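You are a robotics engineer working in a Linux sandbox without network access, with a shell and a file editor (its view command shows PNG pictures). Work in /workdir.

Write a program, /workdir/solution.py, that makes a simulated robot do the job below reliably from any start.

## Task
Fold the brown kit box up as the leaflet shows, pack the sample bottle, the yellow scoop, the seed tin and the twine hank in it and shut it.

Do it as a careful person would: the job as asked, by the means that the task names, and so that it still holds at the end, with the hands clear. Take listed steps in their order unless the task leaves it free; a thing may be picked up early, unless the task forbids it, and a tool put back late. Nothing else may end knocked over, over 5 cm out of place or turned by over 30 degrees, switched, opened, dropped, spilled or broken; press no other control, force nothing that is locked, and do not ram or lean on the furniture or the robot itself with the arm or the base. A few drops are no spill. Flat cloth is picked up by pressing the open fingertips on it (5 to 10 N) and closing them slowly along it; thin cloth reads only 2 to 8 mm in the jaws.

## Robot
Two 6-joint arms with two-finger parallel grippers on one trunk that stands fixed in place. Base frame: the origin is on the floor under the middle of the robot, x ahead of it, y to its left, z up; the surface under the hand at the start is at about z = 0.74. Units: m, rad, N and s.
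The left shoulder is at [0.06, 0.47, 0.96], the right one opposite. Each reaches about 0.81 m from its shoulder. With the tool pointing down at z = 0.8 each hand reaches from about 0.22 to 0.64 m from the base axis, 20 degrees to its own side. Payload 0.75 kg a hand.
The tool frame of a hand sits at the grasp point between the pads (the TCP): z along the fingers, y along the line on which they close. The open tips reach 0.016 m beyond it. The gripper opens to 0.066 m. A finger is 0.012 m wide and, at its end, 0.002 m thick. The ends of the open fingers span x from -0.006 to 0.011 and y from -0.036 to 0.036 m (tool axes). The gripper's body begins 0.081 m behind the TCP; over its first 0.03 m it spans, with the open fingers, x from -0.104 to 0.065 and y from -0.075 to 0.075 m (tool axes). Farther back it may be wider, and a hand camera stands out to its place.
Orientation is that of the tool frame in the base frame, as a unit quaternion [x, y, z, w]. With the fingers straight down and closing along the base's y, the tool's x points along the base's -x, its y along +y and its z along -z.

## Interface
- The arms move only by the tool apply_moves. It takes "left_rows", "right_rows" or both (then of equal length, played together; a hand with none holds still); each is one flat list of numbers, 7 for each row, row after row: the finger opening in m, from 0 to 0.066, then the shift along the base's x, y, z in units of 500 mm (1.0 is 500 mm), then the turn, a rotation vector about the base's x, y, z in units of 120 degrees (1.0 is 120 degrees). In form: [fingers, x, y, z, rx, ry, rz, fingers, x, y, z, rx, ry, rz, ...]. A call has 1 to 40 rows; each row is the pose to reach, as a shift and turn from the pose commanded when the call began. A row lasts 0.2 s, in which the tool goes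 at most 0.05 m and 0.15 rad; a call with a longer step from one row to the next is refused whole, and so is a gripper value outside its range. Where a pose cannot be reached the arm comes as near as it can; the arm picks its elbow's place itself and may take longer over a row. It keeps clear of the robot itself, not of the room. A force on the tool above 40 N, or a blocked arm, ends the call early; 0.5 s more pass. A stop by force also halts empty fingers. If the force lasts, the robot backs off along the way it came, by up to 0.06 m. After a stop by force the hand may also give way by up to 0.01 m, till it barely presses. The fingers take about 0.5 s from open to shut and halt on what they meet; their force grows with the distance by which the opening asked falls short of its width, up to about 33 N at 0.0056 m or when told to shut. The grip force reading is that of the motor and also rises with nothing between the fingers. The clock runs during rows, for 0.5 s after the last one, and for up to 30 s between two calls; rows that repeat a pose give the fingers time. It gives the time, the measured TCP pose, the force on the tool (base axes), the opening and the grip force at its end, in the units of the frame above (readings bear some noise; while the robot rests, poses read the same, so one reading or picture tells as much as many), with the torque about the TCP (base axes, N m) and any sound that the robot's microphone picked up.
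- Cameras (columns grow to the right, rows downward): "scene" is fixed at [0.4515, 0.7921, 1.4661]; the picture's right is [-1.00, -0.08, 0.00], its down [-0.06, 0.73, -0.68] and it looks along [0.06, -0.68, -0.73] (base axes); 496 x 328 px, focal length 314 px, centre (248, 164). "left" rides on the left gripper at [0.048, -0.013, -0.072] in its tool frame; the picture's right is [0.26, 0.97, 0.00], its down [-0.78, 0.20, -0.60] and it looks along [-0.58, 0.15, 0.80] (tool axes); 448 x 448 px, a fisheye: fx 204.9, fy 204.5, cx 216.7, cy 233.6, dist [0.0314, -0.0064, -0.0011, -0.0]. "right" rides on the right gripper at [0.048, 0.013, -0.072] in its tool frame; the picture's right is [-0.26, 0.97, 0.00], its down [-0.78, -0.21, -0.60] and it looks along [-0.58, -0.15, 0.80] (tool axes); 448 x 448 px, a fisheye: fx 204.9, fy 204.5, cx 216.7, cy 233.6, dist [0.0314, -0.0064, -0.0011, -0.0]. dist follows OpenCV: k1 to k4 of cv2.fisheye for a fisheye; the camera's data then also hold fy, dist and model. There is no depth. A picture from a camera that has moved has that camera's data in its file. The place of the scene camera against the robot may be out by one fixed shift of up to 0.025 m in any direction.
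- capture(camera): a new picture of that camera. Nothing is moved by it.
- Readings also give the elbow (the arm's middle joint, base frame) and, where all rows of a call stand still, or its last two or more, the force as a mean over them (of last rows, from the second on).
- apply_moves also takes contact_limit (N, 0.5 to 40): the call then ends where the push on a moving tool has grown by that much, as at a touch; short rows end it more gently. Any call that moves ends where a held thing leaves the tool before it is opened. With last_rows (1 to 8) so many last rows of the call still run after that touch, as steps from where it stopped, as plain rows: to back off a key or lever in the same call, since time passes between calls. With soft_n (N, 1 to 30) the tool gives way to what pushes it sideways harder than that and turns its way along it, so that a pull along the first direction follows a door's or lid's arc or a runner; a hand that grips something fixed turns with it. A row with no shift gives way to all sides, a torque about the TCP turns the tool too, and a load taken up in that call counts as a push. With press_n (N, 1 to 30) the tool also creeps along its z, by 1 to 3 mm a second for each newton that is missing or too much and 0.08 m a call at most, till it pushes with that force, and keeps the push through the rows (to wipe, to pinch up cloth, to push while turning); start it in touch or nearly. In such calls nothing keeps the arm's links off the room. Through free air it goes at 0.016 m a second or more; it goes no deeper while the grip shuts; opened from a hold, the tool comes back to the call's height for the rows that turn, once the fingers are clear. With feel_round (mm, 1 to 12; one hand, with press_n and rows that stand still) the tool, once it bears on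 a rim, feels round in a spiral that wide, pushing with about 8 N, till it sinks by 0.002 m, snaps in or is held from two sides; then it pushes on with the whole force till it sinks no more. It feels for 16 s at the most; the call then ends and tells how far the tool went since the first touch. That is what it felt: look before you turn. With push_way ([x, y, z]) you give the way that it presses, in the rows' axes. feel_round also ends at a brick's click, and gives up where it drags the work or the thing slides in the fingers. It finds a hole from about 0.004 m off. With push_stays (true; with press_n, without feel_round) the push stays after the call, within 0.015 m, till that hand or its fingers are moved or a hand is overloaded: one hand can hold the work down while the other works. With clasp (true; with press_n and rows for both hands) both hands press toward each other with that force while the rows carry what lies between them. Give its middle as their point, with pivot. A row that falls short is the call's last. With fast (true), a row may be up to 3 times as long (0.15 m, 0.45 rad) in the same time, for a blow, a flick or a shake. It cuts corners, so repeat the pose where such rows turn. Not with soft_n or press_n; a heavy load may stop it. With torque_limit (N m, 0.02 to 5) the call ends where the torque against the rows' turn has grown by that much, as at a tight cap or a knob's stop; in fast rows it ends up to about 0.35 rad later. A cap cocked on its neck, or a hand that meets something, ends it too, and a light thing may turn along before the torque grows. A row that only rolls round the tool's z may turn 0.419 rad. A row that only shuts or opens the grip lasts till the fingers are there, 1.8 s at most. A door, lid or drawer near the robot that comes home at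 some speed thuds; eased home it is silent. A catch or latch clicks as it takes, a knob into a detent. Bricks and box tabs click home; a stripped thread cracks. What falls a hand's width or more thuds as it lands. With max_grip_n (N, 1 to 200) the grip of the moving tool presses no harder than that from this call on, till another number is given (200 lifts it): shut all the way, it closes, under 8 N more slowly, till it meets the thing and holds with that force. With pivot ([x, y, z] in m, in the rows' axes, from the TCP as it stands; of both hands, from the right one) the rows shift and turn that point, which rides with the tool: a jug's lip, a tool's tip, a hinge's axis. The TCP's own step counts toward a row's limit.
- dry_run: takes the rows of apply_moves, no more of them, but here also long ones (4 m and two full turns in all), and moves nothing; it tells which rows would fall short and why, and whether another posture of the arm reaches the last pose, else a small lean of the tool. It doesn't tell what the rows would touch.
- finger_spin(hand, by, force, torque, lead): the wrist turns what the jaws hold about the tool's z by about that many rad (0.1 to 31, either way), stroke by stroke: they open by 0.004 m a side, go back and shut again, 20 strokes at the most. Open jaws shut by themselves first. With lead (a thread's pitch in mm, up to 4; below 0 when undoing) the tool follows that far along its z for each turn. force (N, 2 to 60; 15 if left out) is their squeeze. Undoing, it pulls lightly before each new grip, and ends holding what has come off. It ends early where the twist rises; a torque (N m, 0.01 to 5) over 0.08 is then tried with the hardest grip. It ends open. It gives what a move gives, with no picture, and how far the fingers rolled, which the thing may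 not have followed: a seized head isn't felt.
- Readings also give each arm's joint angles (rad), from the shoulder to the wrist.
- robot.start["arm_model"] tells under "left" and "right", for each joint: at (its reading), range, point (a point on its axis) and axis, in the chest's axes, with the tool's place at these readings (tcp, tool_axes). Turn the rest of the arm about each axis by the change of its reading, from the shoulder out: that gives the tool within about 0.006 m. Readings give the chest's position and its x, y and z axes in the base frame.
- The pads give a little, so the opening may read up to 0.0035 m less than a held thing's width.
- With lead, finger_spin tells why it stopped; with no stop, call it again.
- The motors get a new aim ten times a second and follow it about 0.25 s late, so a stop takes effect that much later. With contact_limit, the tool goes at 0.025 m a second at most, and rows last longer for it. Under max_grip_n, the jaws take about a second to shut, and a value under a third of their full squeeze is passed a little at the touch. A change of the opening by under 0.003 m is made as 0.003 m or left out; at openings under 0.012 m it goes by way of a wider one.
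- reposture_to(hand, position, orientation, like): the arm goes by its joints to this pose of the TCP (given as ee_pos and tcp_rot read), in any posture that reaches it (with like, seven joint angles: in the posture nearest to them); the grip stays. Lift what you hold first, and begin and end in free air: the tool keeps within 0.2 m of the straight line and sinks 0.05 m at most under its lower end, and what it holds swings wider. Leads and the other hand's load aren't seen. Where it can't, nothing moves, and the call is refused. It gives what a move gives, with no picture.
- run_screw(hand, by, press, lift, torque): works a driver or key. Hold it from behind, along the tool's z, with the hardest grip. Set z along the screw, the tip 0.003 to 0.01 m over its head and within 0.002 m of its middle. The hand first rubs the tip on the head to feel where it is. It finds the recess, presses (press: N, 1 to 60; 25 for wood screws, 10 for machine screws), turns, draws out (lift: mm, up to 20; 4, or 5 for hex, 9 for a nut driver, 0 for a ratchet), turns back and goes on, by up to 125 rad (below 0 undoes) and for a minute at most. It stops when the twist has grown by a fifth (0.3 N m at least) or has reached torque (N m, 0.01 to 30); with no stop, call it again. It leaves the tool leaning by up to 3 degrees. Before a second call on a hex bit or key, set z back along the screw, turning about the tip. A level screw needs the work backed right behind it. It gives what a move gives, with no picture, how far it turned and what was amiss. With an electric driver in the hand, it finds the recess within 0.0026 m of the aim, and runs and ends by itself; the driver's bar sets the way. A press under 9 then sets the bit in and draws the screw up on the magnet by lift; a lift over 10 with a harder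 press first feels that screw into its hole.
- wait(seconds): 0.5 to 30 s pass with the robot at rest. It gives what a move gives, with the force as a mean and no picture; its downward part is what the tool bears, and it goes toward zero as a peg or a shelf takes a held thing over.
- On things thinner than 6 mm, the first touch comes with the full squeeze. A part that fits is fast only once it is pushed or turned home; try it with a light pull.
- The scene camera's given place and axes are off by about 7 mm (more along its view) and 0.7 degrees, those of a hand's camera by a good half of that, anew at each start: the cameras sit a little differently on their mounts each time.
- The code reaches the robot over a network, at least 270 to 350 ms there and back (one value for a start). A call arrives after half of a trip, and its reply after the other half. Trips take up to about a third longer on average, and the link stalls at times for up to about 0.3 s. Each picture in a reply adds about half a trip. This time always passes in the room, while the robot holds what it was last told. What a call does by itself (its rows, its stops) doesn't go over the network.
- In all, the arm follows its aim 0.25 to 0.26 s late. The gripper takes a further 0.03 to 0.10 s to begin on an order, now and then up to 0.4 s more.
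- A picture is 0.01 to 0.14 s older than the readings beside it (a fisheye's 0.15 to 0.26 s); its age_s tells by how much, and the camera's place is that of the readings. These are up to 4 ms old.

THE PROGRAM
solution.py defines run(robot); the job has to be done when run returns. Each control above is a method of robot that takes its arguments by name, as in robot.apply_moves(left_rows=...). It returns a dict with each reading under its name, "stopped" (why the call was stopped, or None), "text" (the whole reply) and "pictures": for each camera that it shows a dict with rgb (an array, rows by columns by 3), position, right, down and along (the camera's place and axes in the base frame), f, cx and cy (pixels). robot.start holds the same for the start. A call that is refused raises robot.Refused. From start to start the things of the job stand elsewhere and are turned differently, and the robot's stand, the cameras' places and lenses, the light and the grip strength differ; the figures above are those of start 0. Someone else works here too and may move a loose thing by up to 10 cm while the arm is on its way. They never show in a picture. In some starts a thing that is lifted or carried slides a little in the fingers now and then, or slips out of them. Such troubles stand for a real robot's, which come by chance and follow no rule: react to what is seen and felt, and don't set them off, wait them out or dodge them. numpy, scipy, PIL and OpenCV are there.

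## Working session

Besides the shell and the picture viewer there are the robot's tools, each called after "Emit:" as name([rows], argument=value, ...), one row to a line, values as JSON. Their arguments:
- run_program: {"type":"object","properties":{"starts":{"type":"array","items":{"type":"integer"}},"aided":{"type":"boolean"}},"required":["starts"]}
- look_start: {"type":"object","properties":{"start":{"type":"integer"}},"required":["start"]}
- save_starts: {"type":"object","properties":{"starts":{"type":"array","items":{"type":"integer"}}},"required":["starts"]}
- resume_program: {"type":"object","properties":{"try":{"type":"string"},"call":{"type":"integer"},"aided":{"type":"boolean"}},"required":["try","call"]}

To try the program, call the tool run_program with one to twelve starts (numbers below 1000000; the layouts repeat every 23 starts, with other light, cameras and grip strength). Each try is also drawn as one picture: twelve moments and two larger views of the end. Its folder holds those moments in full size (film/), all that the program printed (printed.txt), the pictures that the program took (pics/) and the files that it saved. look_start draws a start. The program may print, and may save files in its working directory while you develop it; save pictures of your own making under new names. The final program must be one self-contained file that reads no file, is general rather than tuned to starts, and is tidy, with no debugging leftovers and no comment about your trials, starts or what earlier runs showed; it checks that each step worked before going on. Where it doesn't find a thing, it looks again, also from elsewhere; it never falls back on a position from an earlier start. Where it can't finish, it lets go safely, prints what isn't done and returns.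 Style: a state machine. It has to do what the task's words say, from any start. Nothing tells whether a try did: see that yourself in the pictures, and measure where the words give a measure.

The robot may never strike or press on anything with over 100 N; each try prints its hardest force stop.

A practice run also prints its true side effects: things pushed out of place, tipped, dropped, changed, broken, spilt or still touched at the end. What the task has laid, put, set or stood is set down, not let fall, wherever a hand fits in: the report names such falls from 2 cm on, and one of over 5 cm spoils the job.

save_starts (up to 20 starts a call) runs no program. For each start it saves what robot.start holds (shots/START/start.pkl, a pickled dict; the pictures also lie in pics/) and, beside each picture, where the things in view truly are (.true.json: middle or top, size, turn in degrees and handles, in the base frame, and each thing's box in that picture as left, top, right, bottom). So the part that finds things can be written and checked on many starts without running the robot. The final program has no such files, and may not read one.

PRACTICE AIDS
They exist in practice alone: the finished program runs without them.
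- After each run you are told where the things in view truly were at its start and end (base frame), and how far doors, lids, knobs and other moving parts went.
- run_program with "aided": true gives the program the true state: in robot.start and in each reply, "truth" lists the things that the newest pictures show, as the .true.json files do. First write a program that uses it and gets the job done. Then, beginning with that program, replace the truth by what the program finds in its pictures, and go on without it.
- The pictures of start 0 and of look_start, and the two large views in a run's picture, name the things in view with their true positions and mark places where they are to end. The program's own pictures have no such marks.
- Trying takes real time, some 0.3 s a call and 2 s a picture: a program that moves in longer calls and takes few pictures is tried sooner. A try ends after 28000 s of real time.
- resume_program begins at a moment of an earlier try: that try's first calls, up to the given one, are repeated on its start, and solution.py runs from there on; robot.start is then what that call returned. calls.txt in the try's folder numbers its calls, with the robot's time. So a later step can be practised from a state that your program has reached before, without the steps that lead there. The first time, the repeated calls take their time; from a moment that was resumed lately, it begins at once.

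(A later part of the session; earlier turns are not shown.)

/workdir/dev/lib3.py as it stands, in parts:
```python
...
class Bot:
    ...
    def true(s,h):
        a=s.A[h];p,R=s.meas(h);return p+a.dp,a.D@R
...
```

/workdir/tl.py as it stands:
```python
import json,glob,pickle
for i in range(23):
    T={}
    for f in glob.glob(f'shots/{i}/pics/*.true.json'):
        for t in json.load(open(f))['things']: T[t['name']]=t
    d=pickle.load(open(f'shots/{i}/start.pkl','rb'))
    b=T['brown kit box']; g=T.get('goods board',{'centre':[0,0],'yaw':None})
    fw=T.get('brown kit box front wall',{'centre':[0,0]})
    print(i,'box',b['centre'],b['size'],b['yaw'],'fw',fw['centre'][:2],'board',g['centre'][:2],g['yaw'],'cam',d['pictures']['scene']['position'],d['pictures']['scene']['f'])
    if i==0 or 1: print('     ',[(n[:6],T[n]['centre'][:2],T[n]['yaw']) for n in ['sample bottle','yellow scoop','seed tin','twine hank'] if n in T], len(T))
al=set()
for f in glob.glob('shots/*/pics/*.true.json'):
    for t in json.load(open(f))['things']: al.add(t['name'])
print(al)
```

```bash
cd /workdir; cat dev/trk.py; cat dev/exp.py; cat dev/e9.py; cat dev/e8.py
```

```text
# ---------------------------------------------------------------- the box: panels in mm, drawn flat
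def both(pts): return pts+[(-x,y) for x,y in pts[::-1]]
PANELS={'base':(None,(0,0),(1,0),both([(101.5,-66.5),(101.5,66.5)])),
 'front':('base',(0,-66.5),(0,-1),both([(102.5,-109.5),(102.5,-66.5)])),
 'top':('front',(0,-109.5),(0,-1),both([(98.6,-116.5),(99,-109.5)])),
 'inner':('top',(0,-116.5),(0,-1),both([(96.5,-156),(98.6,-116.5)])),
 'back':('base',(0,66.5),(0,1),both([(102.5,66.5),(102.5,109.7)])),
 'lid':('back',(0,109.7),(0,1),both([(96.6,109.7),(96.6,232.5)])),
 'flap':('lid',(0,232.5),(0,1),both([(90,232.5),(79.5,267.5)]))}
for _s,_n in ((1,'R'),(-1,'L')):
    for _name,_parent,_at,_out,_pts in (
        ('side','base',(101.5,0),(1,0),[(101.5,-63.3),(145,-63.3),(145,63.3),(101.5,63.3)]),
        ('fear','side'+_n,(123,-63.3),(0,-1),[(104.5,-117),(133,-117),(143,-98),(143,-63.3),(104.5,-63.3)]),
        ('bear','side'+_n,(123,63.3),(0,1),[(104.5,63.3),(143,63.3),(143,95),(133,112),(104.5,112)]),
        ('wing','lid',(96.6,170),(1,0),[(96.6,113),(103,116),(115,128),(130,155),(130,214),(96.6,226.5)])):
        PANELS[_name+_n]=(_parent,(_s*_at[0],_at[1]),(_s*_out[0],_out[1]),[(_s*x,y) for x,y in _pts][::_s])
NAMES=list(PANELS);IDX={n:i for i,n in enumerate(NAMES)};UP=np.array([0,0,1.]);HALF=1.5
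def panel_frames(ang):
    out={'base':(np.eye(3),np.zeros(3))}
    for n in NAMES[1:]:
        parent,at,o,_=PANELS[n];R0,t0=out[parent];at=np.array([at[0],at[1],HALF]);R=mat(np.array([o[1],-o[0],0.])*rad(ang[IDX[n]]))
        out[n]=(R0@R,t0+R0@(at-R@at))
    return np.array([out[n][0] for n in NAMES]),np.array([out[n][1] for n in NAMES])
def _outline():
    planes=[];S=[]
    for k,n in enumerate(NAMES):
        pts=np.array(PANELS[n][3],float);pl=[(0,0,1,2*HALF),(0,0,-1,0)]
        for a,b in zip(pts,np.roll(pts,-1,0)):
            l=np.linalg.norm(b-a);d=(b-a)/l;pl.append((d[1],-d[0],0,d[1]*a[0]-d[0]*a[1]))
            for t in np.linspace(0,l,max(2,round(l/4.5))*2+1)[1::2]:
                p=a+d*t
                if n=='inner' and p[1]<-155.9 and 36<abs(p[0])<76:
                    if not 42<abs(p[0])<70: continue
                    p=p+[0,-2.5]
                if 1.5<t<l-1.5: S+=[(k,*p,z,*d,0,0) for z in (0,2*HALF)]
        planes.append(np.array(pl,float))
    for s in (1,-1):
        S+=[(0,s*x,-59.35,HALF,1,0,0,1) for x in np.arange(40,72,3.5)]
        S+=[(0,s*x,-59.35,2*HALF,0,1,0,2) for x in (37.3,74)]
    return planes,np.array(S)
PLANES,SAMPLES=_outline()
def cast(fr,o,D):
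    """First panel that each ray meets: distance, panel, outward normal of the face."""
    T=np.full(len(D),np.inf);K=np.full(len(D),-1);N=np.zeros((len(D),3))
    for k,pl in enumerate(PLANES):
        n=pl[:,:3]@fr[0][k].T;den=D@n.T;den[abs(den)<1e-9]=1e-9;t=(pl[:,3]+n@(fr[1][k]-o))/den
        enter=np.where(den<0,t,-np.inf);j=enter.argmax(1);t0=enter.max(1)
        hit=(t0<np.where(den>0,t,np.inf).min(1))&(t0>0)&(t0<T);T[hit]=t0[hit];K[hit]=k;N[hit]=n[j[hit]]
    return T,K,N
def unit(v): return v/np.maximum(np.linalg.norm(v,axis=-1,keepdims=True),1e-12)
def sample(im,q,order=1,cval=0): return map_coordinates(im,[q[...,1],q[...,0]],order=order,cval=cval)
class View:
    """One picture of a hand's camera with the pose that the hand read."""
    def __init__(s,pic,p,R,mount):
        s.pic=pic;s.p=p;s.arm=np.array(pic['position'])-p+R@mount;s.C=np.array([pic['right'],pic['down'],pic['along']]).T
        im=pic['rgb'].astype(np.float32);I=im.sum(2);sm=cv2.GaussianBlur(im,(0,0),0.7)
        s.warm=np.log((sm[...,0]+25)/(sm[...,2]+25));s.lum=np.log(sm.sum(2)+60)
        dark=I<np.clip(0.45*np.percentile(I,75),130,230)
        s.hidden=cv2.dilate(cv2.morphologyEx(dark.astype(np.uint8),cv2.MORPH_OPEN,np.ones((8,8))),np.ones((6,6)))
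NA=len(NAMES);BOX=slice(0,6);ANG=slice(6,6+NA);HAND={'left':slice(6+NA,12+NA),'right':slice(12+NA,18+NA)};NX=18+NA
class Tracker:
    """State (mm, degrees): box x y z, tilt x y, yaw; the creases; each hand's error of place and turn."""
    def __init__(s):
        s.x=np.zeros(NX);s.x[2]=740;s.P=np.diag(np.r_[np.array([15,15,.2,.1,.1,5]),np.full(NA,.3),[5,5,5,3,3,3]*2]**2)
    def box(s,x=None):
        x=s.x if x is None else x
        return x[:3].copy(),mat(np.radians([x[3],x[4],0]))@Rz(rad(x[5]))
    def hand(s,h,x=None):
        e=(s.x if x is None else x)[HAND[h]];return e[:3]/1000,mat(np.radians(e[3:]))
    def angle(s,n): return s.x[6+IDX[n]]
    def set(s,i,v,sd):
        i=6+IDX[i] if isinstance(i,str) else i
        s.x[i]=v;s.P[i,:]=0;s.P[:,i]=0;s.P[i,i]=sd*sd
    def loosen(s,i,sd):
        i=np.arange(NX)[6+IDX[i] if isinstance(i,str) else i];s.P[i,i]+=np.square(sd)
    def camera(s,h,v,x):
        """The camera's place (mm) and axes in the box's frame."""
        c,Rb=s.box(x);dp,D=s.hand(h,x);return Rb.T@((v.p+dp+D@v.arm)*1000-c),Rb.T@D@v.C
    def points(s,x,S,fr=None):
        R,t=fr or panel_frames(x[ANG]);k=S[:,0].astype(int);return np.einsum('nij,nj->ni',R[k],S[:,1:4])+t[k]
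    def edges(s,h,v,x):
        """Outline points in view: samples, pixels, pixel normals and kinds (0 against the table, 1 slot, 2 against card)."""
        fr=panel_frames(x[ANG]);cam=s.camera(h,v,x);S=SAMPLES;k=S[:,0].astype(int);P=s.points(x,S,fr)
        ray=P-cam[0];dist=np.linalg.norm(ray,axis=1);ray/=dist[:,None];along=np.einsum('nij,nj->ni',fr[0][k],S[:,4:7]);side=unit(np.cross(ray,along))
        hit=[cast(fr,cam[0],unit(ray*dist[:,None]+side*d)) for d in (-0.4,0.4)]
        flip=hit[0][0]>hit[1][0];near=np.minimum(hit[0][0],hit[1][0]);far=np.maximum(hit[0][0],hit[1][0]);side[flip]*=-1
        own=np.where(flip,hit[1][1],hit[0][1])==k;seen=own&(abs(near-dist)<3)
        wide=cast(fr,cam[0],unit(ray*dist[:,None]+side*(1+dist[:,None]*0.022)))
        kind=np.full(len(S),-1);kind[seen&np.isinf(far)&np.isinf(wide[0])]=0
        kind[seen&np.isfinite(far)&(far>dist+7)]=2
        kind[S[:,7]>0]=np.where((near>dist-5)&(S[:,7]==1),1,-1)[S[:,7]>0]
        u=project(v.pic,P,cam);t=unit(project(v.pic,P+along*0.5,cam)-u);n=np.c_[t[:,1],-t[:,0]]
        n*=np.sign((n*(project(v.pic,P+side*0.5,cam)-u)).sum(1))[:,None]
        ok=(kind>=0)&(ray@cam[1][:,2]>0.4)&(abs((ray*along).sum(1))<0.97)&(sample(v.hidden,u,0,1)==0)
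        return S[ok],u[ok],n[ok],kind[ok]
    def response(s,v,u,n,kind,reach):
        """How much each place along the normals looks like the edge sought, from 0 to 1."""
        off=np.arange(-reach-3,reach+3.01,0.5);t=np.c_[-n[:,1],n[:,0]];q=u[:,None]+n[:,None]*off[None,:,None]
        W,L=(sum(sample(im,q+t[:,None]*d) for d in (-1.5,0,1.5))/3 for im in (v.warm,v.lum));m=slice(6,-6)
        r=np.where((kind==0)[:,None],(W[:,4:-8]-W[:,8:-4])/0.12,np.where((kind==1)[:,None],(np.minimum(L[:,:-12],L[:,12:])-L[:,m])/0.25,abs(L[:,4:-8]-L[:,8:-4])/0.2))
        r=np.maximum(r,0);return off[m],np.where(sample(v.hidden,q[:,m],0,1)>0,0,r/(1+r))
    def score(s,h,v,x,panels=None,reach=1.5):
        S,u,n,kind=s.edges(h,v,x)
        if panels: keep=np.isin(S[:,0],[IDX[p] for p in panels]);u,n,kind=u[keep],n[keep],kind[keep]
        if not len(u): return 0.,0
        return float(s.response(v,u,n,kind,reach)[1].max(1).mean()),len(u)
    def update(s,views,reaches=(14,9,6,4,2.5,2)):
        x0=s.x.copy();x=x0.copy();info=np.linalg.inv(s.P+1e-6*np.eye(NX))
        for reach in reaches:
            obs=[]
            for h,v in views:
                S,u,n,kind=s.edges(h,v,x)
                if len(u)<5: continue
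                off,r=s.response(v,u,n,kind,reach);j=(r*(1-0.3*(off/reach)**2))[:,1:-1].argmax(1)+1;i=np.arange(len(j));best=r[i,j]
                frac=np.clip(0.5*(r[i,j-1]-r[i,j+1])/np.minimum(r[i,j-1]-2*best+r[i,j+1],-1e-9),-1,1);ok=best>0.2
                obs.append((h,v,S[ok],(u+n*(off[j]+0.5*frac)[:,None])[ok],n[ok],(np.choose(kind,[1,1,0.5])*np.minimum(1,best*2))[ok]))
            if not obs: return 0,9
            def res(x):
                fr=panel_frames(x[ANG]);return np.concatenate([((project(v.pic,s.points(x,S,fr),s.camera(h,v,x))-tg)*n).sum(1) for h,v,S,tg,n,w in obs])
            e=res(x);J=np.array([(res(x+d*0.01)-e)/0.01 for d in np.eye(NX)]).T;w0=np.concatenate([o[5] for o in obs]);step=np.zeros(NX)
            for scale in (max(reach/2,.8),)*2+(max(reach/4,.6),)*3+(max(reach/7,.5),)*3:
                w=w0/(1+((e+J@step)/scale)**2)/max(scale,1)**2;H=info+J.T@(J*w[:,None])
                step=np.linalg.solve(H,info@(x0-x)-J.T@(w*e))
            x=x+step
        s.x=x;s.P=np.linalg.inv(H);e=abs(e+J@step)
        return int((e<1).sum()),float((e<1).sum()/sum(len(s.edges(h,v,x)[1]) for h,v in views))
TRUTH={'front':'front wall','top':'wall top','inner':'inner wall','back':'back wall','lid':'lid','flap':'lid flap'}
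for _n,_w in (('R','right'),('L','left')): TRUTH.update({'side'+_n:_w+' side','fear'+_n:_w+' front ear','bear'+_n:_w+' back ear','wing'+_n:_w+' lid wing'})
def overlay(T,h,v,k=2):
    im=cv2.resize(v.pic['rgb'][...,::-1],None,fx=k,fy=k,interpolation=cv2.INTER_CUBIC);S,u,n,kind=T.edges(h,v,T.x)
    for a,b in zip(u,kind): cv2.circle(im,tuple(int(round(c)) for c in (a+.5)*k-.5),1,[(0,0,255),(255,255,0),(255,0,0)][b],-1)
    return im[::-1,::-1].copy()

HOLD=(None,None,None,2)
def grip(B,h): return round(B.last[h+'_gripper_width']*1000,1),B.last[h+'_grasp_force']
def short(n): return n[:2]+n[-1] if n[-1] in 'LR' else n[:3]
def look(B,h,tag='',aid=True):
    pic=B.cap(h,str(tag));a=B.A[h];T=B.trk;p,R=B.meas(h)
    if not hasattr(a,'mount'): mountfit(B,h,pic)
    if h in B.seen:
        p0,R0=B.seen[h];d=np.linalg.norm(p-p0)/0.05+np.linalg.norm(rv(R@R0.T))/0.3;T.loosen(HAND[h],np.array([1,1,1,.5,.5,.5])*min(0.5+d,3))
    B.seen[h]=(p,R);b=B.T['brown kit box'];t=1+b['tilt']
    for i,v,sd in ((0,b['centre'][0]*1000,1),(1,b['centre'][1]*1000,1),(5,b['yaw'],.5)): T.set(i,v,sd)
    T.set(2,b['centre'][2]*1000-1.5 if b['centre'][2]>0.7425 else 740,.2 if b['centre'][2]<0.7425 else 1);T.set(3,0,b['tilt']+.1);T.set(4,0,b['tilt']+.1)
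    for n,w in TRUTH.items():
        if w in B.T: T.set(n,B.T[w]['now'],.5)
    v=View(pic,p,R,a.mount);q=T.update([(h,v)]);B.log[-1].update(x=T.x.copy(),mount=a.mount,pR=(p,R))
    old=(a.dp,a.D);a.dp,a.D=T.hand(h);a.pose=(a.pose[0]+a.dp-old[0],a.D@old[1].T@a.pose[1])
    return q
def state(B):
    b=B.T['brown kit box']
    return f"box {int(b['centre'][0]*1000)},{int(b['centre'][1]*1000)},{int(b['centre'][2]*1000)-741} {int(b['yaw'])} t{b['tilt']} "+' '.join(f"{short(n)}={B.T[w]['now']}" for n,w in TRUTH.items() if w in B.T and abs(B.T[w]['now'])>0.9 and (B.T[w]['now']!=B.said.get(n) or 0)) + (B.said.update({n:B.T[w]['now'] for n,w in TRUTH.items() if w in B.T}) or '')
def rep(B,h,K,tag,cal=False):
    if cal: q=look(B,h,tag)
    else: B.cap(h,str(tag))
    log(tag,K.tips(B,h) if K else '','F',[int(x) for x in B.last.get(h+'_mean force',B.last[h+'_contact_force'])],'g',*grip(B,h),state(B),(q[0],round(q[1],2)) if cal else '')
def crease(B,at,out,cam):
    return Crease(*B.frame(),at,out,cam)
def run(robot):
    B=Bot(robot);B.said={}
    try: job(B)
    except Exception:
        import traceback;log(traceback.format_exc()[-500:])
    B.save()
def straddle(K,L,a,th,beta,sq=0,N=0,n=1,side=-1):
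    t,b=rad(th),rad(beta);e=(L-a)*math.sin(b)-3*math.cos(b);g=(L-a)*math.cos(b)+3*math.sin(b)-0.05*e
    x,z=a*math.cos(t)-1.5*math.sin(t),1.5+a*math.sin(t)+1.5*math.cos(t)
    if side>0: return K.pose(x+g*math.cos(t-b),z+g*math.sin(t-b),th-beta,g-sq,side=1,n=n)
    return K.pose(x,z,th-beta,g,g-sq,N=N,n=n)

FLAPS={'sideR':((101.5,0),(1,0),43.5),'sideL':((-101.5,0),(-1,0),43.5),'inner':((0,-109.5),(0,-1),46.5),'flap':((0,232.5),(0,1),35),'wingR':((96.6,185),(1,0),33.4),'wingL':((-96.6,185),(-1,0),33.4)}
def angle(B,n): return B.T[TRUTH[n]]['now']+(B.T[TRUTH['top']]['now'] if n=='inner' else 0)
def pick_cam(B,h,at,out,poses):
    best=None
    for s in (1,-1):
        cam=(-out[1]*s,out[0]*s);K=crease(B,at,out,cam);q=B.A[h].q;cost=0
        for a in poses:
            q1=ik(h,*K.pose(*a)[:2])
            if q1 is None or (q1>HI-.08).any() or (q1<LO+.08).any() or q1[4]<0.3: cost=1e9;break
            cost+=abs(q1-q).max()+0.5*abs(q1[5]);q=q1
        if best is None or cost<best[0]: best=(cost,cam)
    return best[1] if best[0]<1e8 else None
def travel(B,h,p,R,g):
    a=B.A[h];z=max(p[2],a.pose[0][2],0.825);q0=ik(h,np.r_[a.pose[0][:2],z]-a.dp,a.D.T@a.pose[1],a.q);q1=ik(h,np.r_[p[:2],z]-a.dp,a.D.T@R)
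    n=max(1,int(abs(q1-q0).max()/0.3));way=[(np.r_[a.pose[0][:2],z],None)]
    for i in range(1,n+1):
        P,Q=fk(h,q0+(q1-q0)*i/n);way.append((np.r_[(P+a.dp)[:2],z],a.D@Q,g))
    B.move(v=0.045,w=0.14,adapt=True,**{h:way+[(p,R,g),HOLD]})
def bite(L,d,th,e):
    x=L*math.cos(rad(th))+d+1.5*math.sin(rad(th));y=L*math.sin(rad(th))-1.5-1.5*math.cos(rad(th));r=math.hypot(x,y)
    return math.degrees(math.atan2(y,x)-math.asin(e/r)),math.sqrt(r*r-e*e)
def force(B,h): return [int(x) for x in B.last.get(h+'_mean force',B.last[h+'_contact_force'])]
def lever(B,h,name,cam,N=14,top=54):
    at,out,L=FLAPS[name];K=crease(B,at,out,cam)
    travel(B,h,*K.pose(L+3,20,-2,66,side=1)[:3]);look(B,h,'hover');K=crease(B,at,out,cam);th0=angle(B,name)
    if th0>19: return th0
    xe=L*math.cos(rad(th0))+1.5*math.sin(rad(th0));d=66-xe-2.5;t=-2.0;e=max(0,L*math.sin(rad(th0))-0.7)
    B.move(v=0.008,**{h:[K.pose(-d,10,t,66),K.pose(-d,3,t,66),K.pose(-d,3,t,66,N=N,T=1,n=3),HOLD]});t0=K.tilt(B,h)
    look(B,h,'down');K=crease(B,at,out,cam);tp=K.tips(B,h);t1=K.tilt(B,h);K.o=K.o+[0,0,(tp[0][1]-3)/1000]
    r=K.o[:2]-SH[h][:2];psi=math.degrees(math.acos(unit(r)@K.ex[:2]));d=-tp[0][0];g=66-max(0,tp[1][0]-xe-2.5);ps=[]
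    for i in range(4):
        g-=5.3 if i==0 else 3.1
        B.move(**{h:[K.pose(-d,3,t,B.A[h].g*1000,N=N,T=2,n=2),K.pose(-d,3,t,d+xe,g,N=N,T=2),HOLD]});w,f=grip(B,h);ps.append((w,f,round(K.tilt(B,h),1)));d=min(d,w-xe+1)
        if f>6: break
        t+=0.5
    out=[];off=t+2.6-0.6;th=th0
    if f>4:
        for stop in (th0+15,top):
            way=[]
            while th<stop:
                th+=2.5 if stop<top else 4;t,gc=bite(L,d,th,e)
                if gc-g<(3.4 if th<th0+4 else 4.4): g-=3.1;d-=0.3
                way.append(K.pose(-d,3,t+off,gc,g,N=N,T=min(7,2+(th-th0))))
            ok=B.move(**{h:way+[HOLD]});B.cap(h);out.append((round(angle(B,name)),grip(B,h)[1],force(B,h)))
            if grip(B,h)[1]<2 or not ok: break
    t=K.tilt(B,h);w=grip(B,h)[0]
    B.move(**{h:[K.pose(-d,3,t,w,w+3,N=3,n=2),K.pose(-d,5,t,min(w+8,66),n=2),K.pose(-d,20,max(t-10,0),66,n=2),K.pose(-d,45,0,66),HOLD]});look(B,h,'free')
    log(f'{name} psi{psi:.0f} r{np.linalg.norm(r):.2f} from {th0:.1f} t {t0:.1f}/{t1:.1f}',tp,ps,out,'->',round(angle(B,name),1));return angle(B,name)
def W(B,p): c,Rb=B.frame();return c+Rb@np.array(p,float)/1000
def drag(B,h,at,to):
  for i in range(2):
    c,Rb=B.frame();d=np.r_[np.array(to)-c[:2],0]
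    if np.linalg.norm(d)<0.014: return
    cam=pick_cam(B,h,at,(1,0),[(0,3,0,40)]);K=crease(B,at,(1,0),cam)
    travel(B,h,*K.pose(0,15,0,40,side=0)[:3]);a=[K.pose(0,3,0,40,side=0),K.pose(0,3,0,40,side=0,N=6,n=2)];K.o=K.o+d+unit(d)*0.008
    B.move(v=0.016,**{h:a+[K.pose(0,3,0,40,side=0,N=6),HOLD]});log('   lag',K.tips(B,h));K.o=K.o-unit(d)*0.008
    B.move(**{h:[K.pose(0,3,0,40,side=0,n=2),K.pose(0,60,0,66,side=0),HOLD]});rep(B,h,None,'drag',1)
def twist(B,h,name,cam,tilt=54,N=2):
    at,out,L=FLAPS[name];K=crease(B,at,out,cam);th=angle(B,name);t0=max(th-48,-25);be=th-t0;xe=L*math.cos(rad(th))+1
    a=L-27
    while 1.5+a*math.sin(rad(th))+1.5+((L-a)*math.cos(rad(be))+2)*math.sin(rad(t0))<2.5: a+=0.5
    travel(B,h,*K.pose(xe+5,L*math.sin(rad(th))+8,t0,40,side=1)[:3]);look(B,h,'above');K=crease(B,at,out,cam);a2=max(a,L-23)
    way=[K.pose(xe+3,4,t0,40,side=1),straddle(K,L,a,th,be,-12,side=1),straddle(K,L,a,th,be,n=2)]+[straddle(K,L,a+1,th+k,be) for k in (10,20,30)]
    B.move(v=0.009,**{h:way+[HOLD]});rep(B,h,K,'   in')
    way=[straddle(K,L,a2,t+b,b,sq,N=N) for t,b,sq in ((t0+35,58,1),(t0+39,66,2),(t0+43,74,3),(t0+49,82,4),(36,88,6),(tilt,90,8))]
    B.move(w=0.09,**{h:way+[HOLD]});rep(B,h,K,'   twist')
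    B.move(w=0.12,**{h:[straddle(K,L,a2,t+90,90,8,N=1) for t in (40,25,10)]+[K.pose(0,a2+2,0,20,side=0,n=2),K.pose(0,70,0,40,side=0),HOLD]});rep(B,h,None,'   free',1)
def two(B,I,O,sign,N=0,gc=None,n=1):
    """Tips at I and O (box mm)."""
    I,O=W(B,I),W(B,O);g=np.linalg.norm(O-I);y=(O-I)/g;Z=unit(-UP+y*y[2]);y=y*sign;R=np.array([np.cross(y,Z),y,Z]).T
    p=(I+O)/2-R@[0.0047,0,0.016];F=np.array([0,0,-N])
    return p,R,g if gc is None else gc/1000,n,np.r_[F,np.cross(I-p,F)]
def ear(B,h,sx,sy,N=10):
    P=np.array([24,29.]);loc=lambda q,z:(sx*(101.5-q[0]),sy*(63.3-q[1]),z)
    path=[(-21,-14),(-9,-20),(6,-22),(20,-14),(28,-2),(31,12),(29.5,22.5)];best=None
    for sign in (1,-1):
        qs=[ik(h,*two(B,loc(P,3),loc(q,6),sign)[:2]) for q in path]
        if any(q is None for q in qs): continue
        cost=max(abs(q[5]) for q in qs)+10*max(abs(a-b).max()>2 for a,b in zip(qs,qs[1:]))
        if best is None or cost<best[0]: best=(cost,sign)
    sign=best[1];pose=lambda q,z,up=0,**k:two(B,loc(P,3+up),loc(q,z+up),sign,**k)
    travel(B,h,*pose(path[0],7,52)[:3]);rep(B,h,None,'ear',1)
    zs=[3+np.linalg.norm(P-q)*0.07 for q in path]
    B.move(v=0.012,**{h:[pose(path[0],7,52),pose(path[0],7),pose(path[0],7,N=N,n=2)]+[pose(q,z,N=N,n=2) for q,z in zip(path[1:5],zs[1:])]+[HOLD]});rep(B,h,None,'   90')
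    B.move(**{h:[pose(q,z,N=N,n=2) for q,z in zip(path[5:],zs[5:])]+[pose(path[-1],zs[-1],N=N,gc=2,n=2),HOLD]});rep(B,h,None,'   in')
    B.move(**{h:[pose(path[5],zs[5],N=N,n=2),pose(path[4],zs[4],N=N,n=2),pose(path[3],zs[3],N=4,n=2),pose(path[3],zs[3],3,n=2),pose(path[3],zs[3],60),HOLD]});rep(B,h,None,'   free',1)
def raise_flap(B,h,name,**k):
    at,out,L=FLAPS[name];cam=pick_cam(B,h,at,out,[(-20,30,0,66),(-20,3,45,60),(15,10,-20,20),(-15,15,54,5)])
    for i in range(4):
        if lever(B,h,name,cam)>19: break
    twist(B,h,name,cam,**k)
def wake(B,h='left'):
    B.cap('scene');B.repost('right',np.array([0.35,-0.3,0.95]),DOWN);B.repost(h,np.array([0.42,0.25,0.93]),DOWN);rep(B,h,None,'top',1)
def job(B):
    h='left';wake(B)
    for name in ('sideR','sideL','wingR','wingL','flap','inner'):
        at,out,L=FLAPS[name];cam=pick_cam(B,h,at,out,[(-20,30,0,66),(-20,3,15,60),(-20,3,28,60),(-20,3,42,60)]);e=W(B,(at[0]+out[0]*L,at[1]+out[1]*L,0))
        if not cam or e[0]<0.29 or np.linalg.norm(e[:2]-SH[h][:2])>0.56: continue
        try:
          for i in range(3):
            if lever(B,h,name,cam)>19: break
        except RuntimeError as x: log(name,str(x)[:60]);B.repost(h,np.array([0.42,0.25,0.93]),DOWN)
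def onface(r,th,k):
    t=rad(th);return r*math.cos(t)+k*math.sin(t),1.5+r*math.sin(t)-k*math.cos(t)
def job(B):
    h='left'
    B.last=B.r.apply_moves(left_rows=[0.058,0,0,0.01,0,0,0, 0.066,0,0,0.02,0,0,0, 0.066,-0.02,0,0.05,0,0,0, 0.066,-0.03,0,0.1,0,0,0, 0.066,-0.03,0,0.19,0,0,0]);B.A[h].g=0.066
    B.cap('scene');c=np.array([.468,.254,.74]);R0=Rz(rad(-101))@DOWN
    B.repost(h,c+[0,0,0.12],R0);rep(B,h,None,'top',1);K=crease(B,(-101.5,0),(-1,0),(0,1));L=43.5
    B.goto(h,*K.pose(44,30,-27,40,side=1));rep(B,h,K,'above',1);K=crease(B,(-101.5,0),(-1,0),(0,1))
    B.move(v=0.008,left=[K.pose(42,4,-27,40,side=1),K.pose(31,3,-27,30,side=1),straddle(K,L,18,26,53,-4,n=2),straddle(K,L,18,26,53,n=2)]+[straddle(K,L,19,th,53) for th in (36,46,56)]+[HOLD]);rep(B,h,K,'in')
    B.move(w=0.09,left=[straddle(K,L,22,th,be,sq,N=2) for th,be,sq in ((66,58,1),(78,66,2),(90,74,3),(102,80,4),(116,83,6),(130,84,8))]+[HOLD]);rep(B,h,K,'twist',1)
    K=crease(B,(-101.5,0),(-1,0),(0,1))
    B.move(left=[K.pose(*onface(24,135,1.5),46,3,0,side=1,N=10,T=2,n=3),HOLD]);rep(B,h,K,'load')
    B.move(w=0.09,left=[K.pose(*onface(24,th,1.5),t,g,side=1,N=15,T=T,n=2) for th,t,g,T in ((142,40,14,3),(150,28,24,2),(165,10,38,0),(178,2,45,0))]+[HOLD]);rep(B,h,K,'flat')
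    B.move(left=[K.pose(*onface(24,178,1.5),2,45,side=1,N=20,n=2),HOLD]);rep(B,h,K,'harder')
    B.move(v=0.012,left=[K.pose(*onface(24,170,1.5),2,55,side=1,n=2),K.pose(*onface(26,130,3),0,60,side=1),K.pose(10,35,0,60,side=1),K.pose(15,90,0,60,side=1),HOLD]);rep(B,h,K,'free',1)
    B.move(left=[(np.array([.40,.10,.92]),DOWN,.066),HOLD])
    B.repost('right',np.array([.38,-.06,.96]),np.array([[0,1,0],[0,0,1],[1,0,0.]]))
    B.move(right=[HOLD]);B.cap('right','side');B.log[-1]['L']=B.meas('left')
    B.move(left=[(None,Rz(rad(-90))@DOWN),HOLD,HOLD]);B.cap('right','front');B.log[-1]['L']=B.meas('left')
```

View /workdir/start0/pics/000_scene.png

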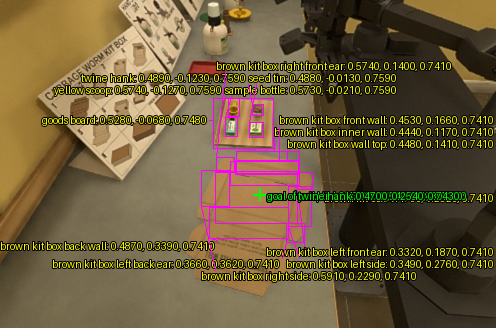

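```bash
cd /workdir; ls v runs; python tl.py 2>/dev/null | head -40; cat start0/pics/000_scene.true.json 2>/dev/null | head -5; python - <<'E'
import json
d=json.load(open('shots/0/pics/000_scene.true.json')) if __import__('os').path.exists('shots/0/pics/000_scene.true.json') else None
import glob;print(glob.glob('shots/0/*'),glob.glob('pics/*')[:5])
E
```

```text
runs:
003_start0
004_start15
005_start15
006_start6
007_start1
007_start6
008_start6
009_start6
010_start6
011_start0
012_start16
013_start1
013_start16
013_start2
013_start8
014_start0
015_start0
016_start0
017_start0
018_start0
019_start0
020_start0
021_start0
022_start0
023_start0
024_start0
025_start0
025_start8
026_start0
027_start0
028_start1
028_start3
028_start6

v:
a.png
b.png
blank.png
c.png
poses.pkl
0 box [0.47, 0.252, 0.741] [0.203, 0.133, 0.003] -11.0 fw [0.453, 0.166] board [0.528, -0.068] -90.0 cam [0.4515 0.7921 1.4661] 313.8
      [('sample', [0.573, -0.021], -90.0), ('yellow', [0.574, -0.127], -90.0), ('seed t', [0.488, -0.013], -90.0), ('twine ', [0.489, -0.123], -90.0)] 16
1 box [0.434, 0.327, 0.741] [0.203, 0.133, 0.003] 26.0 fw [0.473, 0.248] board [0.442, -0.103] -125.0 cam [0.1587 0.8548 1.4788] 321.2
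      [('sample', [0.506, -0.09], -125.0), ('yellow', [0.445, -0.178], -125.0), ('seed t', [0.441, -0.035], -125.0), ('twine ', [0.378, -0.125], -125.0)] 16
2 box [0.433, 0.102, 0.741] [0.203, 0.133, 0.003] 13.0 fw [0.453, 0.016] board [0.482, -0.242] -177.0 cam [0.1896 0.4954 1.5921] 307.9
      [('sample', [0.531, -0.285], -177.0), ('yellow', [0.424, -0.291], -177.0), ('seed t', [0.534, -0.199], -177.0), ('twine ', [0.425, -0.206], -177.0)] 16
3 box [0.421, 0.289, 0.741] [0.203, 0.133, 0.003] -76.0 fw [0.335, 0.267] board [0, 0] None cam [ 0.1961 -0.5116  1.8651] 450.6
      [('sample', [0.431, -0.017], 16.0), ('yellow', [0.534, 0.012], 16.0), ('seed t', [0.446, -0.101], 16.0), ('twine ', [0.552, -0.071], 16.0)] 16
4 box [0.412, 0.322, 0.741] [0.203, 0.133, 0.003] -33.0 fw [0.364, 0.248] board [0.424, -0.048] 13.0 cam [-0.1209  1.4464  1.8813] 450.6
      [('sample', [0.368, -0.015], 13.0), ('yellow', [0.472, 0.009], 13.0), ('seed t', [0.379, -0.1], 13.0), ('twine ', [0.486, -0.075], 13.0)] 16
5 box [0.387, 0.262, 0.741] [0.203, 0.133, 0.003] -141.0 fw [0.331, 0.33] board [0.48, -0.152] -7.0 cam [0.0305 1.0845 1.5149] 450.6
      [('sample', [0.439, -0.102], -7.0), ('yellow', [0.545, -0.114], -7.0), ('seed t', [0.421, -0.185], -7.0), ('twine ', [0.53, -0.198], -7.0)] 16
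6 box [0.433, 0.147, 0.741] [0.203, 0.133, 0.003] 20.0 fw [0.462, 0.063] board [0.473, -0.235] 86.0 cam [0.2317 0.6051 1.5646] 311.6
      [('sample', [0.425, -0.279], 86.0), ('yellow', [0.432, -0.173], 86.0), ('seed t', [0.51, -0.293], 86.0), ('twine ', [0.517, -0.183], 86.0)] 16
7 box [0.306, 0.214, 0.741] [0.203, 0.133, 0.003] 30.0 fw [0.351, 0.138] board [0.429, -0.209] -177.0 cam [-0.1673 -1.0152  2.05  ] 450.6
      [('sample', [0.478, -0.252], -177.0), ('yellow', [0.371, -0.257], -177.0), ('seed t', [0.482, -0.166], -177.0), ('twine ', [0.372, -0.172], -177.0)] 16
8 box [0.485, 0.174, 0.741] [0.203, 0.133, 0.003] -22.0 fw [0.452, 0.092] board [0.498, -0.241] -115.0 cam [0.4046 0.7953 1.3361] 321.5
      [('sample', [0.558, -0.217], -115.0), ('yellow', [0.514, -0.314], -115.0), ('seed t', [0.484, -0.174], -115.0), ('twine ', [0.438, -0.274], -115.0)] 16
9 box [0.445, 0.305, 0.741] [0.203, 0.133, 0.003] -176.0 fw [0.439, 0.393] board [0.342, -0.134] -109.0 cam [0.1023 0.7949 1.3726] 415.9
      [('sample', [0.399, -0.105], -109.0), ('yellow', [0.364, -0.206], -109.0), ('seed t', [0.322, -0.069], -109.0), ('twine ', [0.286, -0.173], -109.0)] 16
10 box [0.365, 0.327, 0.741] [0.203, 0.133, 0.003] 30.0 fw [0, 0] board [0.403, 0.033] -1.0 cam [0.2677 1.2577 1.6523] 450.6
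      [('sample', [0.358, 0.079], -1.0), ('yellow', [0.464, 0.076], -1.0), ('seed t', [0.347, -0.006], -1.0), ('twine ', [0.457, -0.008], -1.0)] 16
11 box [0.338, 0.261, 0.741] [0.203, 0.133, 0.003] -27.0 fw [0.298, 0.183] board [0, 0] None cam [ 0.3526 -0.6284  1.3637] 440.0
      [('sample', [0.522, -0.063], -167.0), ('yellow', [0.418, -0.087], -167.0), ('seed t', [0.511, 0.021], -167.0), ('twine ', [0.404, -0.003], -167.0)] 16
12 box [0.392, 0.114, 0.741] [0.203, 0.133, 0.003] -32.0 fw [0.345, 0.039] board [0.385, -0.218] 111.0 cam [ 0.2947 -0.735   1.8916] 450.6
      [('sample', [0.359, -0.277], 111.0), ('yellow', [0.321, -0.177], 111.0), ('seed t', [0.442, -0.255], 111.0), ('twine ', [0.403, -0.152], 111.0)] 16
13 box [0.407, 0.313, 0.741] [0.203, 0.133, 0.003] 143.0 fw [0, 0] board [0.527, -0.023] -5.0 cam [0.1128 0.7459 1.3666] 355.8
      [('sample', [0.485, 0.026], -5.0), ('yellow', [0.591, 0.017], -5.0), ('seed t', [0.469, -0.058], -5.0), ('twine ', [0.578, -0.067], -5.0)] 16
14 box [0.325, 0.322, 0.741] [0.203, 0.133, 0.003] -42.0 fw [0.266, 0.257] board [0.399, -0.064] -4.0 cam [-0.031  -0.2356  1.5907] 422.9
      [('sample', [0.356, -0.016], -4.0), ('yellow', [0.463, -0.023], -4.0), ('seed t', [0.342, -0.1], -4.0), ('twine ', [0.451, -0.108], -4.0)] 16
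15 box [0.287, 0.187, 0.741] [0.203, 0.133, 0.003] -33.0 fw [0.239, 0.113] board [0.384, -0.355] 176.0 cam [-0.0866 -0.6669  1.945 ] 450.6
      [('sample', [0.427, -0.404], 176.0), ('yellow', [0.321, -0.396], 176.0), ('seed t', [0.442, -0.32], 176.0), ('twine ', [0.333, -0.311], 176.0)] 16
16 box [0.385, 0.281, 0.741] [0.203, 0.133, 0.003] 21.0 fw [0.416, 0.198] board [0.389, -0.201] -8.0 cam [ 0.4832 -0.6685  1.4155] 450.6
      [('sample', [0.349, -0.15], -8.0), ('yellow', [0.454, -0.164], -8.0), ('seed t', [0.329, -0.233], -8.0), ('twine ', [0.437, -0.248], -8.0)] 16
17 box [0.467, 0.322, 0.741] [0.203, 0.133, 0.003] 29.0 fw [0.51, 0.245] board [0, 0] None cam [0.1271 0.848  1.4531] 298.9
      [('sample', [0.611, -0.046], -109.0), ('yellow', [0.576, -0.147], -109.0), ('seed t', [0.534, -0.011], -109.0), ('twine ', [0.498, -0.115], -109.0)] 16
18 box [0.497, 0.222, 0.741] [0.203, 0.133, 0.003] -29.0 fw [0.454, 0.145] board [0.553, -0.272] 114.0 cam [0.4175 0.6278 1.59  ] 299.4
      [('sample', [0.531, -0.333], 114.0), ('yellow', [0.488, -0.236], 114.0), ('seed t', [0.612, -0.306], 114.0), ('twine ', [0.567, -0.205], 114.0)] 16
19 box [0.451, 0.169, 0.741] [0.203, 0.133, 0.003] -36.0 fw [0.399, 0.098] board [0.552, -0.226] 27.0 cam [0.2054 0.5502 1.5226] 306.3
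      [('sample', [0.491, -0.206], 27.0), ('yellow', [0.586, -0.159], 27.0), ('seed t', [0.521, -0.286], 27.0), ('twine ', [0.62, -0.237], 27.0)] 16
['shots/0/start.pkl', 'shots/0/pics'] []
```

```bash
cd /workdir; for s in 1 3 6; do echo == $s; cut -c1-260 runs/028_start$s/out.txt | grep -v '^  !' ; done; ls runs/028_start6 runs/028_start6/pics | head -30; cat last.sh sheet.py
```

```text
== 1
mount left [0.5 0.8 4.4] 1.37 0.27
top  F [1, -2, 5] g 66.0 0.0 box 434,327,0 26 t0  (238, 0.89)
sideR psi38 r0.48 from 0.0 t -2.0/-2.1 [[-20.2, 1.9], [45.4, -0.6]] [(63.4, 7.5, -2.0)] [(13, 6.4, [19, 1, 21]), (20, 0.0, [4, 1, 25])] -> 20.1
sideL psi119 r0.34 from 0.0 t -2.2/-2.2 [[-20.1, 2.2], [45.5, -0.3]] [(62.7, 5.0, -2.2), (62.4, 14.7, -1.5)] [(14, 7.2, [-19, 3, 27]), (7, 0.0, [-19, 2, 28])] -> 6.9
sideL psi120 r0.34 from 6.9 t -1.9/-2.1 [[-18.7, 1.7], [47.0, -0.7]] [(61.1, 3.9, -1.6), (60.4, 11.5, -1.4)] [(22, 11.8, [-17, 3, 21]), (20, 0.0, [-15, 2, 17])] -> 20.1
flap psi105 r0.29 from 0.0 t -1.7/-2.1 [[-29.5, 0.6], [36.5, -1.7]] [(65.0, 12.0, -1.6)] [(0, 0.1, [-14, 3, 23])] -> 0.2
flap psi107 r0.29 from 0.2 t -1.9/-2.0 [[-28.3, 0.5], [36.0, -1.7]] [(63.7, 8.9, -1.8)] [(14, 14.1, [-17, 6, 28]), (0, 0.1, [-10, 6, 24])] -> 0.1
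flap psi107 r0.29 from 0.1 t -1.7/-1.7 [[-28.1, 0.6], [37.9, -1.4]] [(65.3, 0.1, -1.6), (62.0, 14.1, -2.2)] [(0, 0.0, [7, 0, 0])] -> 0.0
inner psi34 r0.51 from -0.0 t -2.2/-2.3 [[-19.4, 0.0], [46.5, -2.7]] [(65.3, 14.4, -1.4)] [(15, 11.6, [15, -16, 22]), (51, 7.4, [8, -10, 17])] -> 14.5
inner psi34 r0.50 from 14.5 t -2.3/-2.4 [[-20.4, 0.3], [45.5, -2.4]] [(64.0, 8.8, -1.5)] [(29, 9.2, [15, -14, 20]), (54, 1.0, [12, -11, 17])] -> 19.8
== 3
mount left [ 8.3 -0.5 -8.9] 1.36 0.2
top  F [1, -1, 4] g 66.1 0.0 box 421,289,0 -76 t0  (247, 0.93)
sideR psi40 r0.48 from 0.0 t -2.1/-2.4 [[-21.2, 2.3], [44.5, -0.4]] [(63.1, 5.6, -2.2), (62.7, 13.0, -1.6)] [(14, 8.1, [4, -12, 20]), (14, 0.1, [-9, -2, 32])] -> 14.3
sideR psi41 r0.47 from 14.3 t -2.2/-2.4 [[-22.1, 2.3], [43.5, -0.5]] [(61.9, 2.8, -2.4), (61.9, 9.9, -1.9)] [(15, 7.8, [4, -11, 19]), (15, 0.1, [2, -8, 18])] -> 14.7
sideR psi42 r0.47 from 14.7 t -2.1/-2.4 [[-22.4, 2.1], [43.2, -0.6]] [(62.3, 4.0, -2.3), (62.3, 13.2, -1.9)] [(30, 8.0, [6, -13, 20]), (57, 3.9, [3, -9, 17])] -> 27.2
sideL psi115 r0.34 from 0.0 t -2.1/-1.7 [[-19.5, 1.7], [46.2, -0.3]] [(62.3, 4.1, -1.9), (61.9, 13.1, -1.6)] [(14, 8.1, [-12, 11, 26]), (3, 0.0, [-6, 12, 28])] -> 3.3
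sideL psi115 r0.34 from 3.3 t -2.1/-1.8 [[-19.0, 1.2], [46.4, -0.8]] [(61.9, 3.3, -2.0), (61.6, 10.4, -1.5)] [(18, 6.0, [-12, 12, 27]), (11, 0.0, [-6, 13, 27])] -> 11.2
sideL psi118 r0.35 from 11.2 t -2.0/-1.9 [[-19.1, 2.4], [46.3, 0.2]] [(61.2, 4.7, -2.2), (60.8, 10.7, -1.5)] [(27, 2.4, [-9, 12, 27]), (53, 0.1, [-6, 14, 29])] -> 25.1
== 6
mount left [ 3.  -2.  -0.9] 1.37 0.22
top  F [13, -9, 0] g 65.9 0.2 box 433,147,0 20 t0  (219, 0.9)
sideL psi108 r0.45 from 0.0 t -2.1/-2.1 [[-19.7, 2.9], [45.8, 0.5]] [(61.7, 2.4, -2.1), (61.5, 8.9, -1.5)] [(14, 11.6, [-18, 6, 28]), (0, 0.0, [-13, 0, 27])] -> 0.1
sideL psi110 r0.45 from 0.1 t -2.0/-2.0 [[-21.0, 2.3], [44.3, 0.0]] [(62.6, 4.9, -2.1), (62.4, 11.5, -1.7)] [(13, 6.7, [-15, 2, 27]), (0, 0.1, [-16, 1, 26])] -> 0.0
sideL psi110 r0.45 from 0.0 t -1.9/-1.7 [[-19.8, 1.9], [45.5, -0.0]] [(61.5, 2.4, -1.8), (60.9, 6.3, -1.5)] [(0, 0.0, [-14, 6, 19])] -> 0.5
wingR psi34 r0.44 from 0.0 t -2.2/-2.6 [[-29.8, 3.4], [34.6, 0.5]] [(60.9, 0.5, -1.9), (60.7, 5.9, -1.8), (60.5, 13.3, -1.1)] [(11, 9.3, [16, 1, 12]), (4, 0.1, [11, 2, 11])] -> 4.5
wingR psi37 r0.42 from 4.5 t -2.0/-2.2 [[-30.4, 2.6], [34.7, 0.1]] [(63.2, 4.6, -1.8), (62.8, 10.1, -1.8)] [(17, 7.9, [15, 2, 15]), (48, 2.4, [12, 1, 14])] -> 21.2
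flap psi134 r0.31 from 0.1 t -1.0/-1.0 [[-27.1, 0.5], [38.2, -0.6]] [(63.2, 6.9, -0.8)] [(0, 0.0, [-5, 6, 22])] -> 0.3
flap psi134 r0.31 from 0.3 t -1.7/-2.0 [[-29.8, 2.9], [33.7, 0.7]] [(61.1, 1.8, -1.4), (57.8, 1.1, -0.8), (54.8, 0.2, -0.5), (51.7, 0.0, -0.2)] [] -> 0.0
flap psi134 r0.31 from 0.0 t -1.5/-1.4 [[-28.2, 0.8], [36.8, -0.8]] [(64.3, 8.6, -1.7)] [(0, 0.0, [-9, 9, 23])] -> 0.1
runs/028_start6:
calls.pkl
calls.txt
film
film.png
log.pkl
out.txt
pics
printed.txt
solution.py

runs/028_start6/pics:
000_left.json
000_left.png
000_right.json
000_right.png
000_scene.json
000_scene.png
001_scene.json
001_scene.png
004_left.json
004_left.png
007_left.json
007_left.png
009_left.json
009_left.png
014_left.json
014_left.png
017_left.json
017_left.png
for d in $(ls -dt /workdir/runs/*/ | head -${2:-1} | tac); do echo "== $d"; cat $d/out.txt | cut -c1-${1:-200} | sed 's/\], \[/|/; s/tips //; s/\[\[/[/; s/\]\]/]/; s/\. / /g; s/, /,/g'; done; date +%T
import sys,glob,pickle,cv2,numpy as np,os
d=sys.argv[1] if os.path.isdir(sys.argv[1]) else sorted(glob.glob('runs/*'),key=os.path.getmtime)[-1]
L=pickle.load(open(d+'/log.pkl','rb'));sel=eval(sys.argv[2]) if len(sys.argv)>2 else range(len(L));W=int(sys.argv[3]) if len(sys.argv)>3 else 4;S=int(sys.argv[4]) if len(sys.argv)>4 else 400
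ims=[]
for j in sel:
    if j>=len(L): break
    l=L[j];im=l['pic']['rgb'][...,::-1]
    im=im[::-1,::-1] if l['cam']!='scene' else im[:,84:412]
    im=cv2.resize(im,(S,S),interpolation=cv2.INTER_AREA if S<448 else cv2.INTER_CUBIC);cv2.putText(im,f"{j} {l['tag']}",(3,15),0,0.5,(0,255,0),1);ims.append(im)
while len(ims)%W: ims.append(ims[0]*0)
cv2.imwrite('v/a.png',np.vstack([np.hstack(ims[i:i+W]) for i in range(0,len(ims),W)]));print(d,len(L))
```

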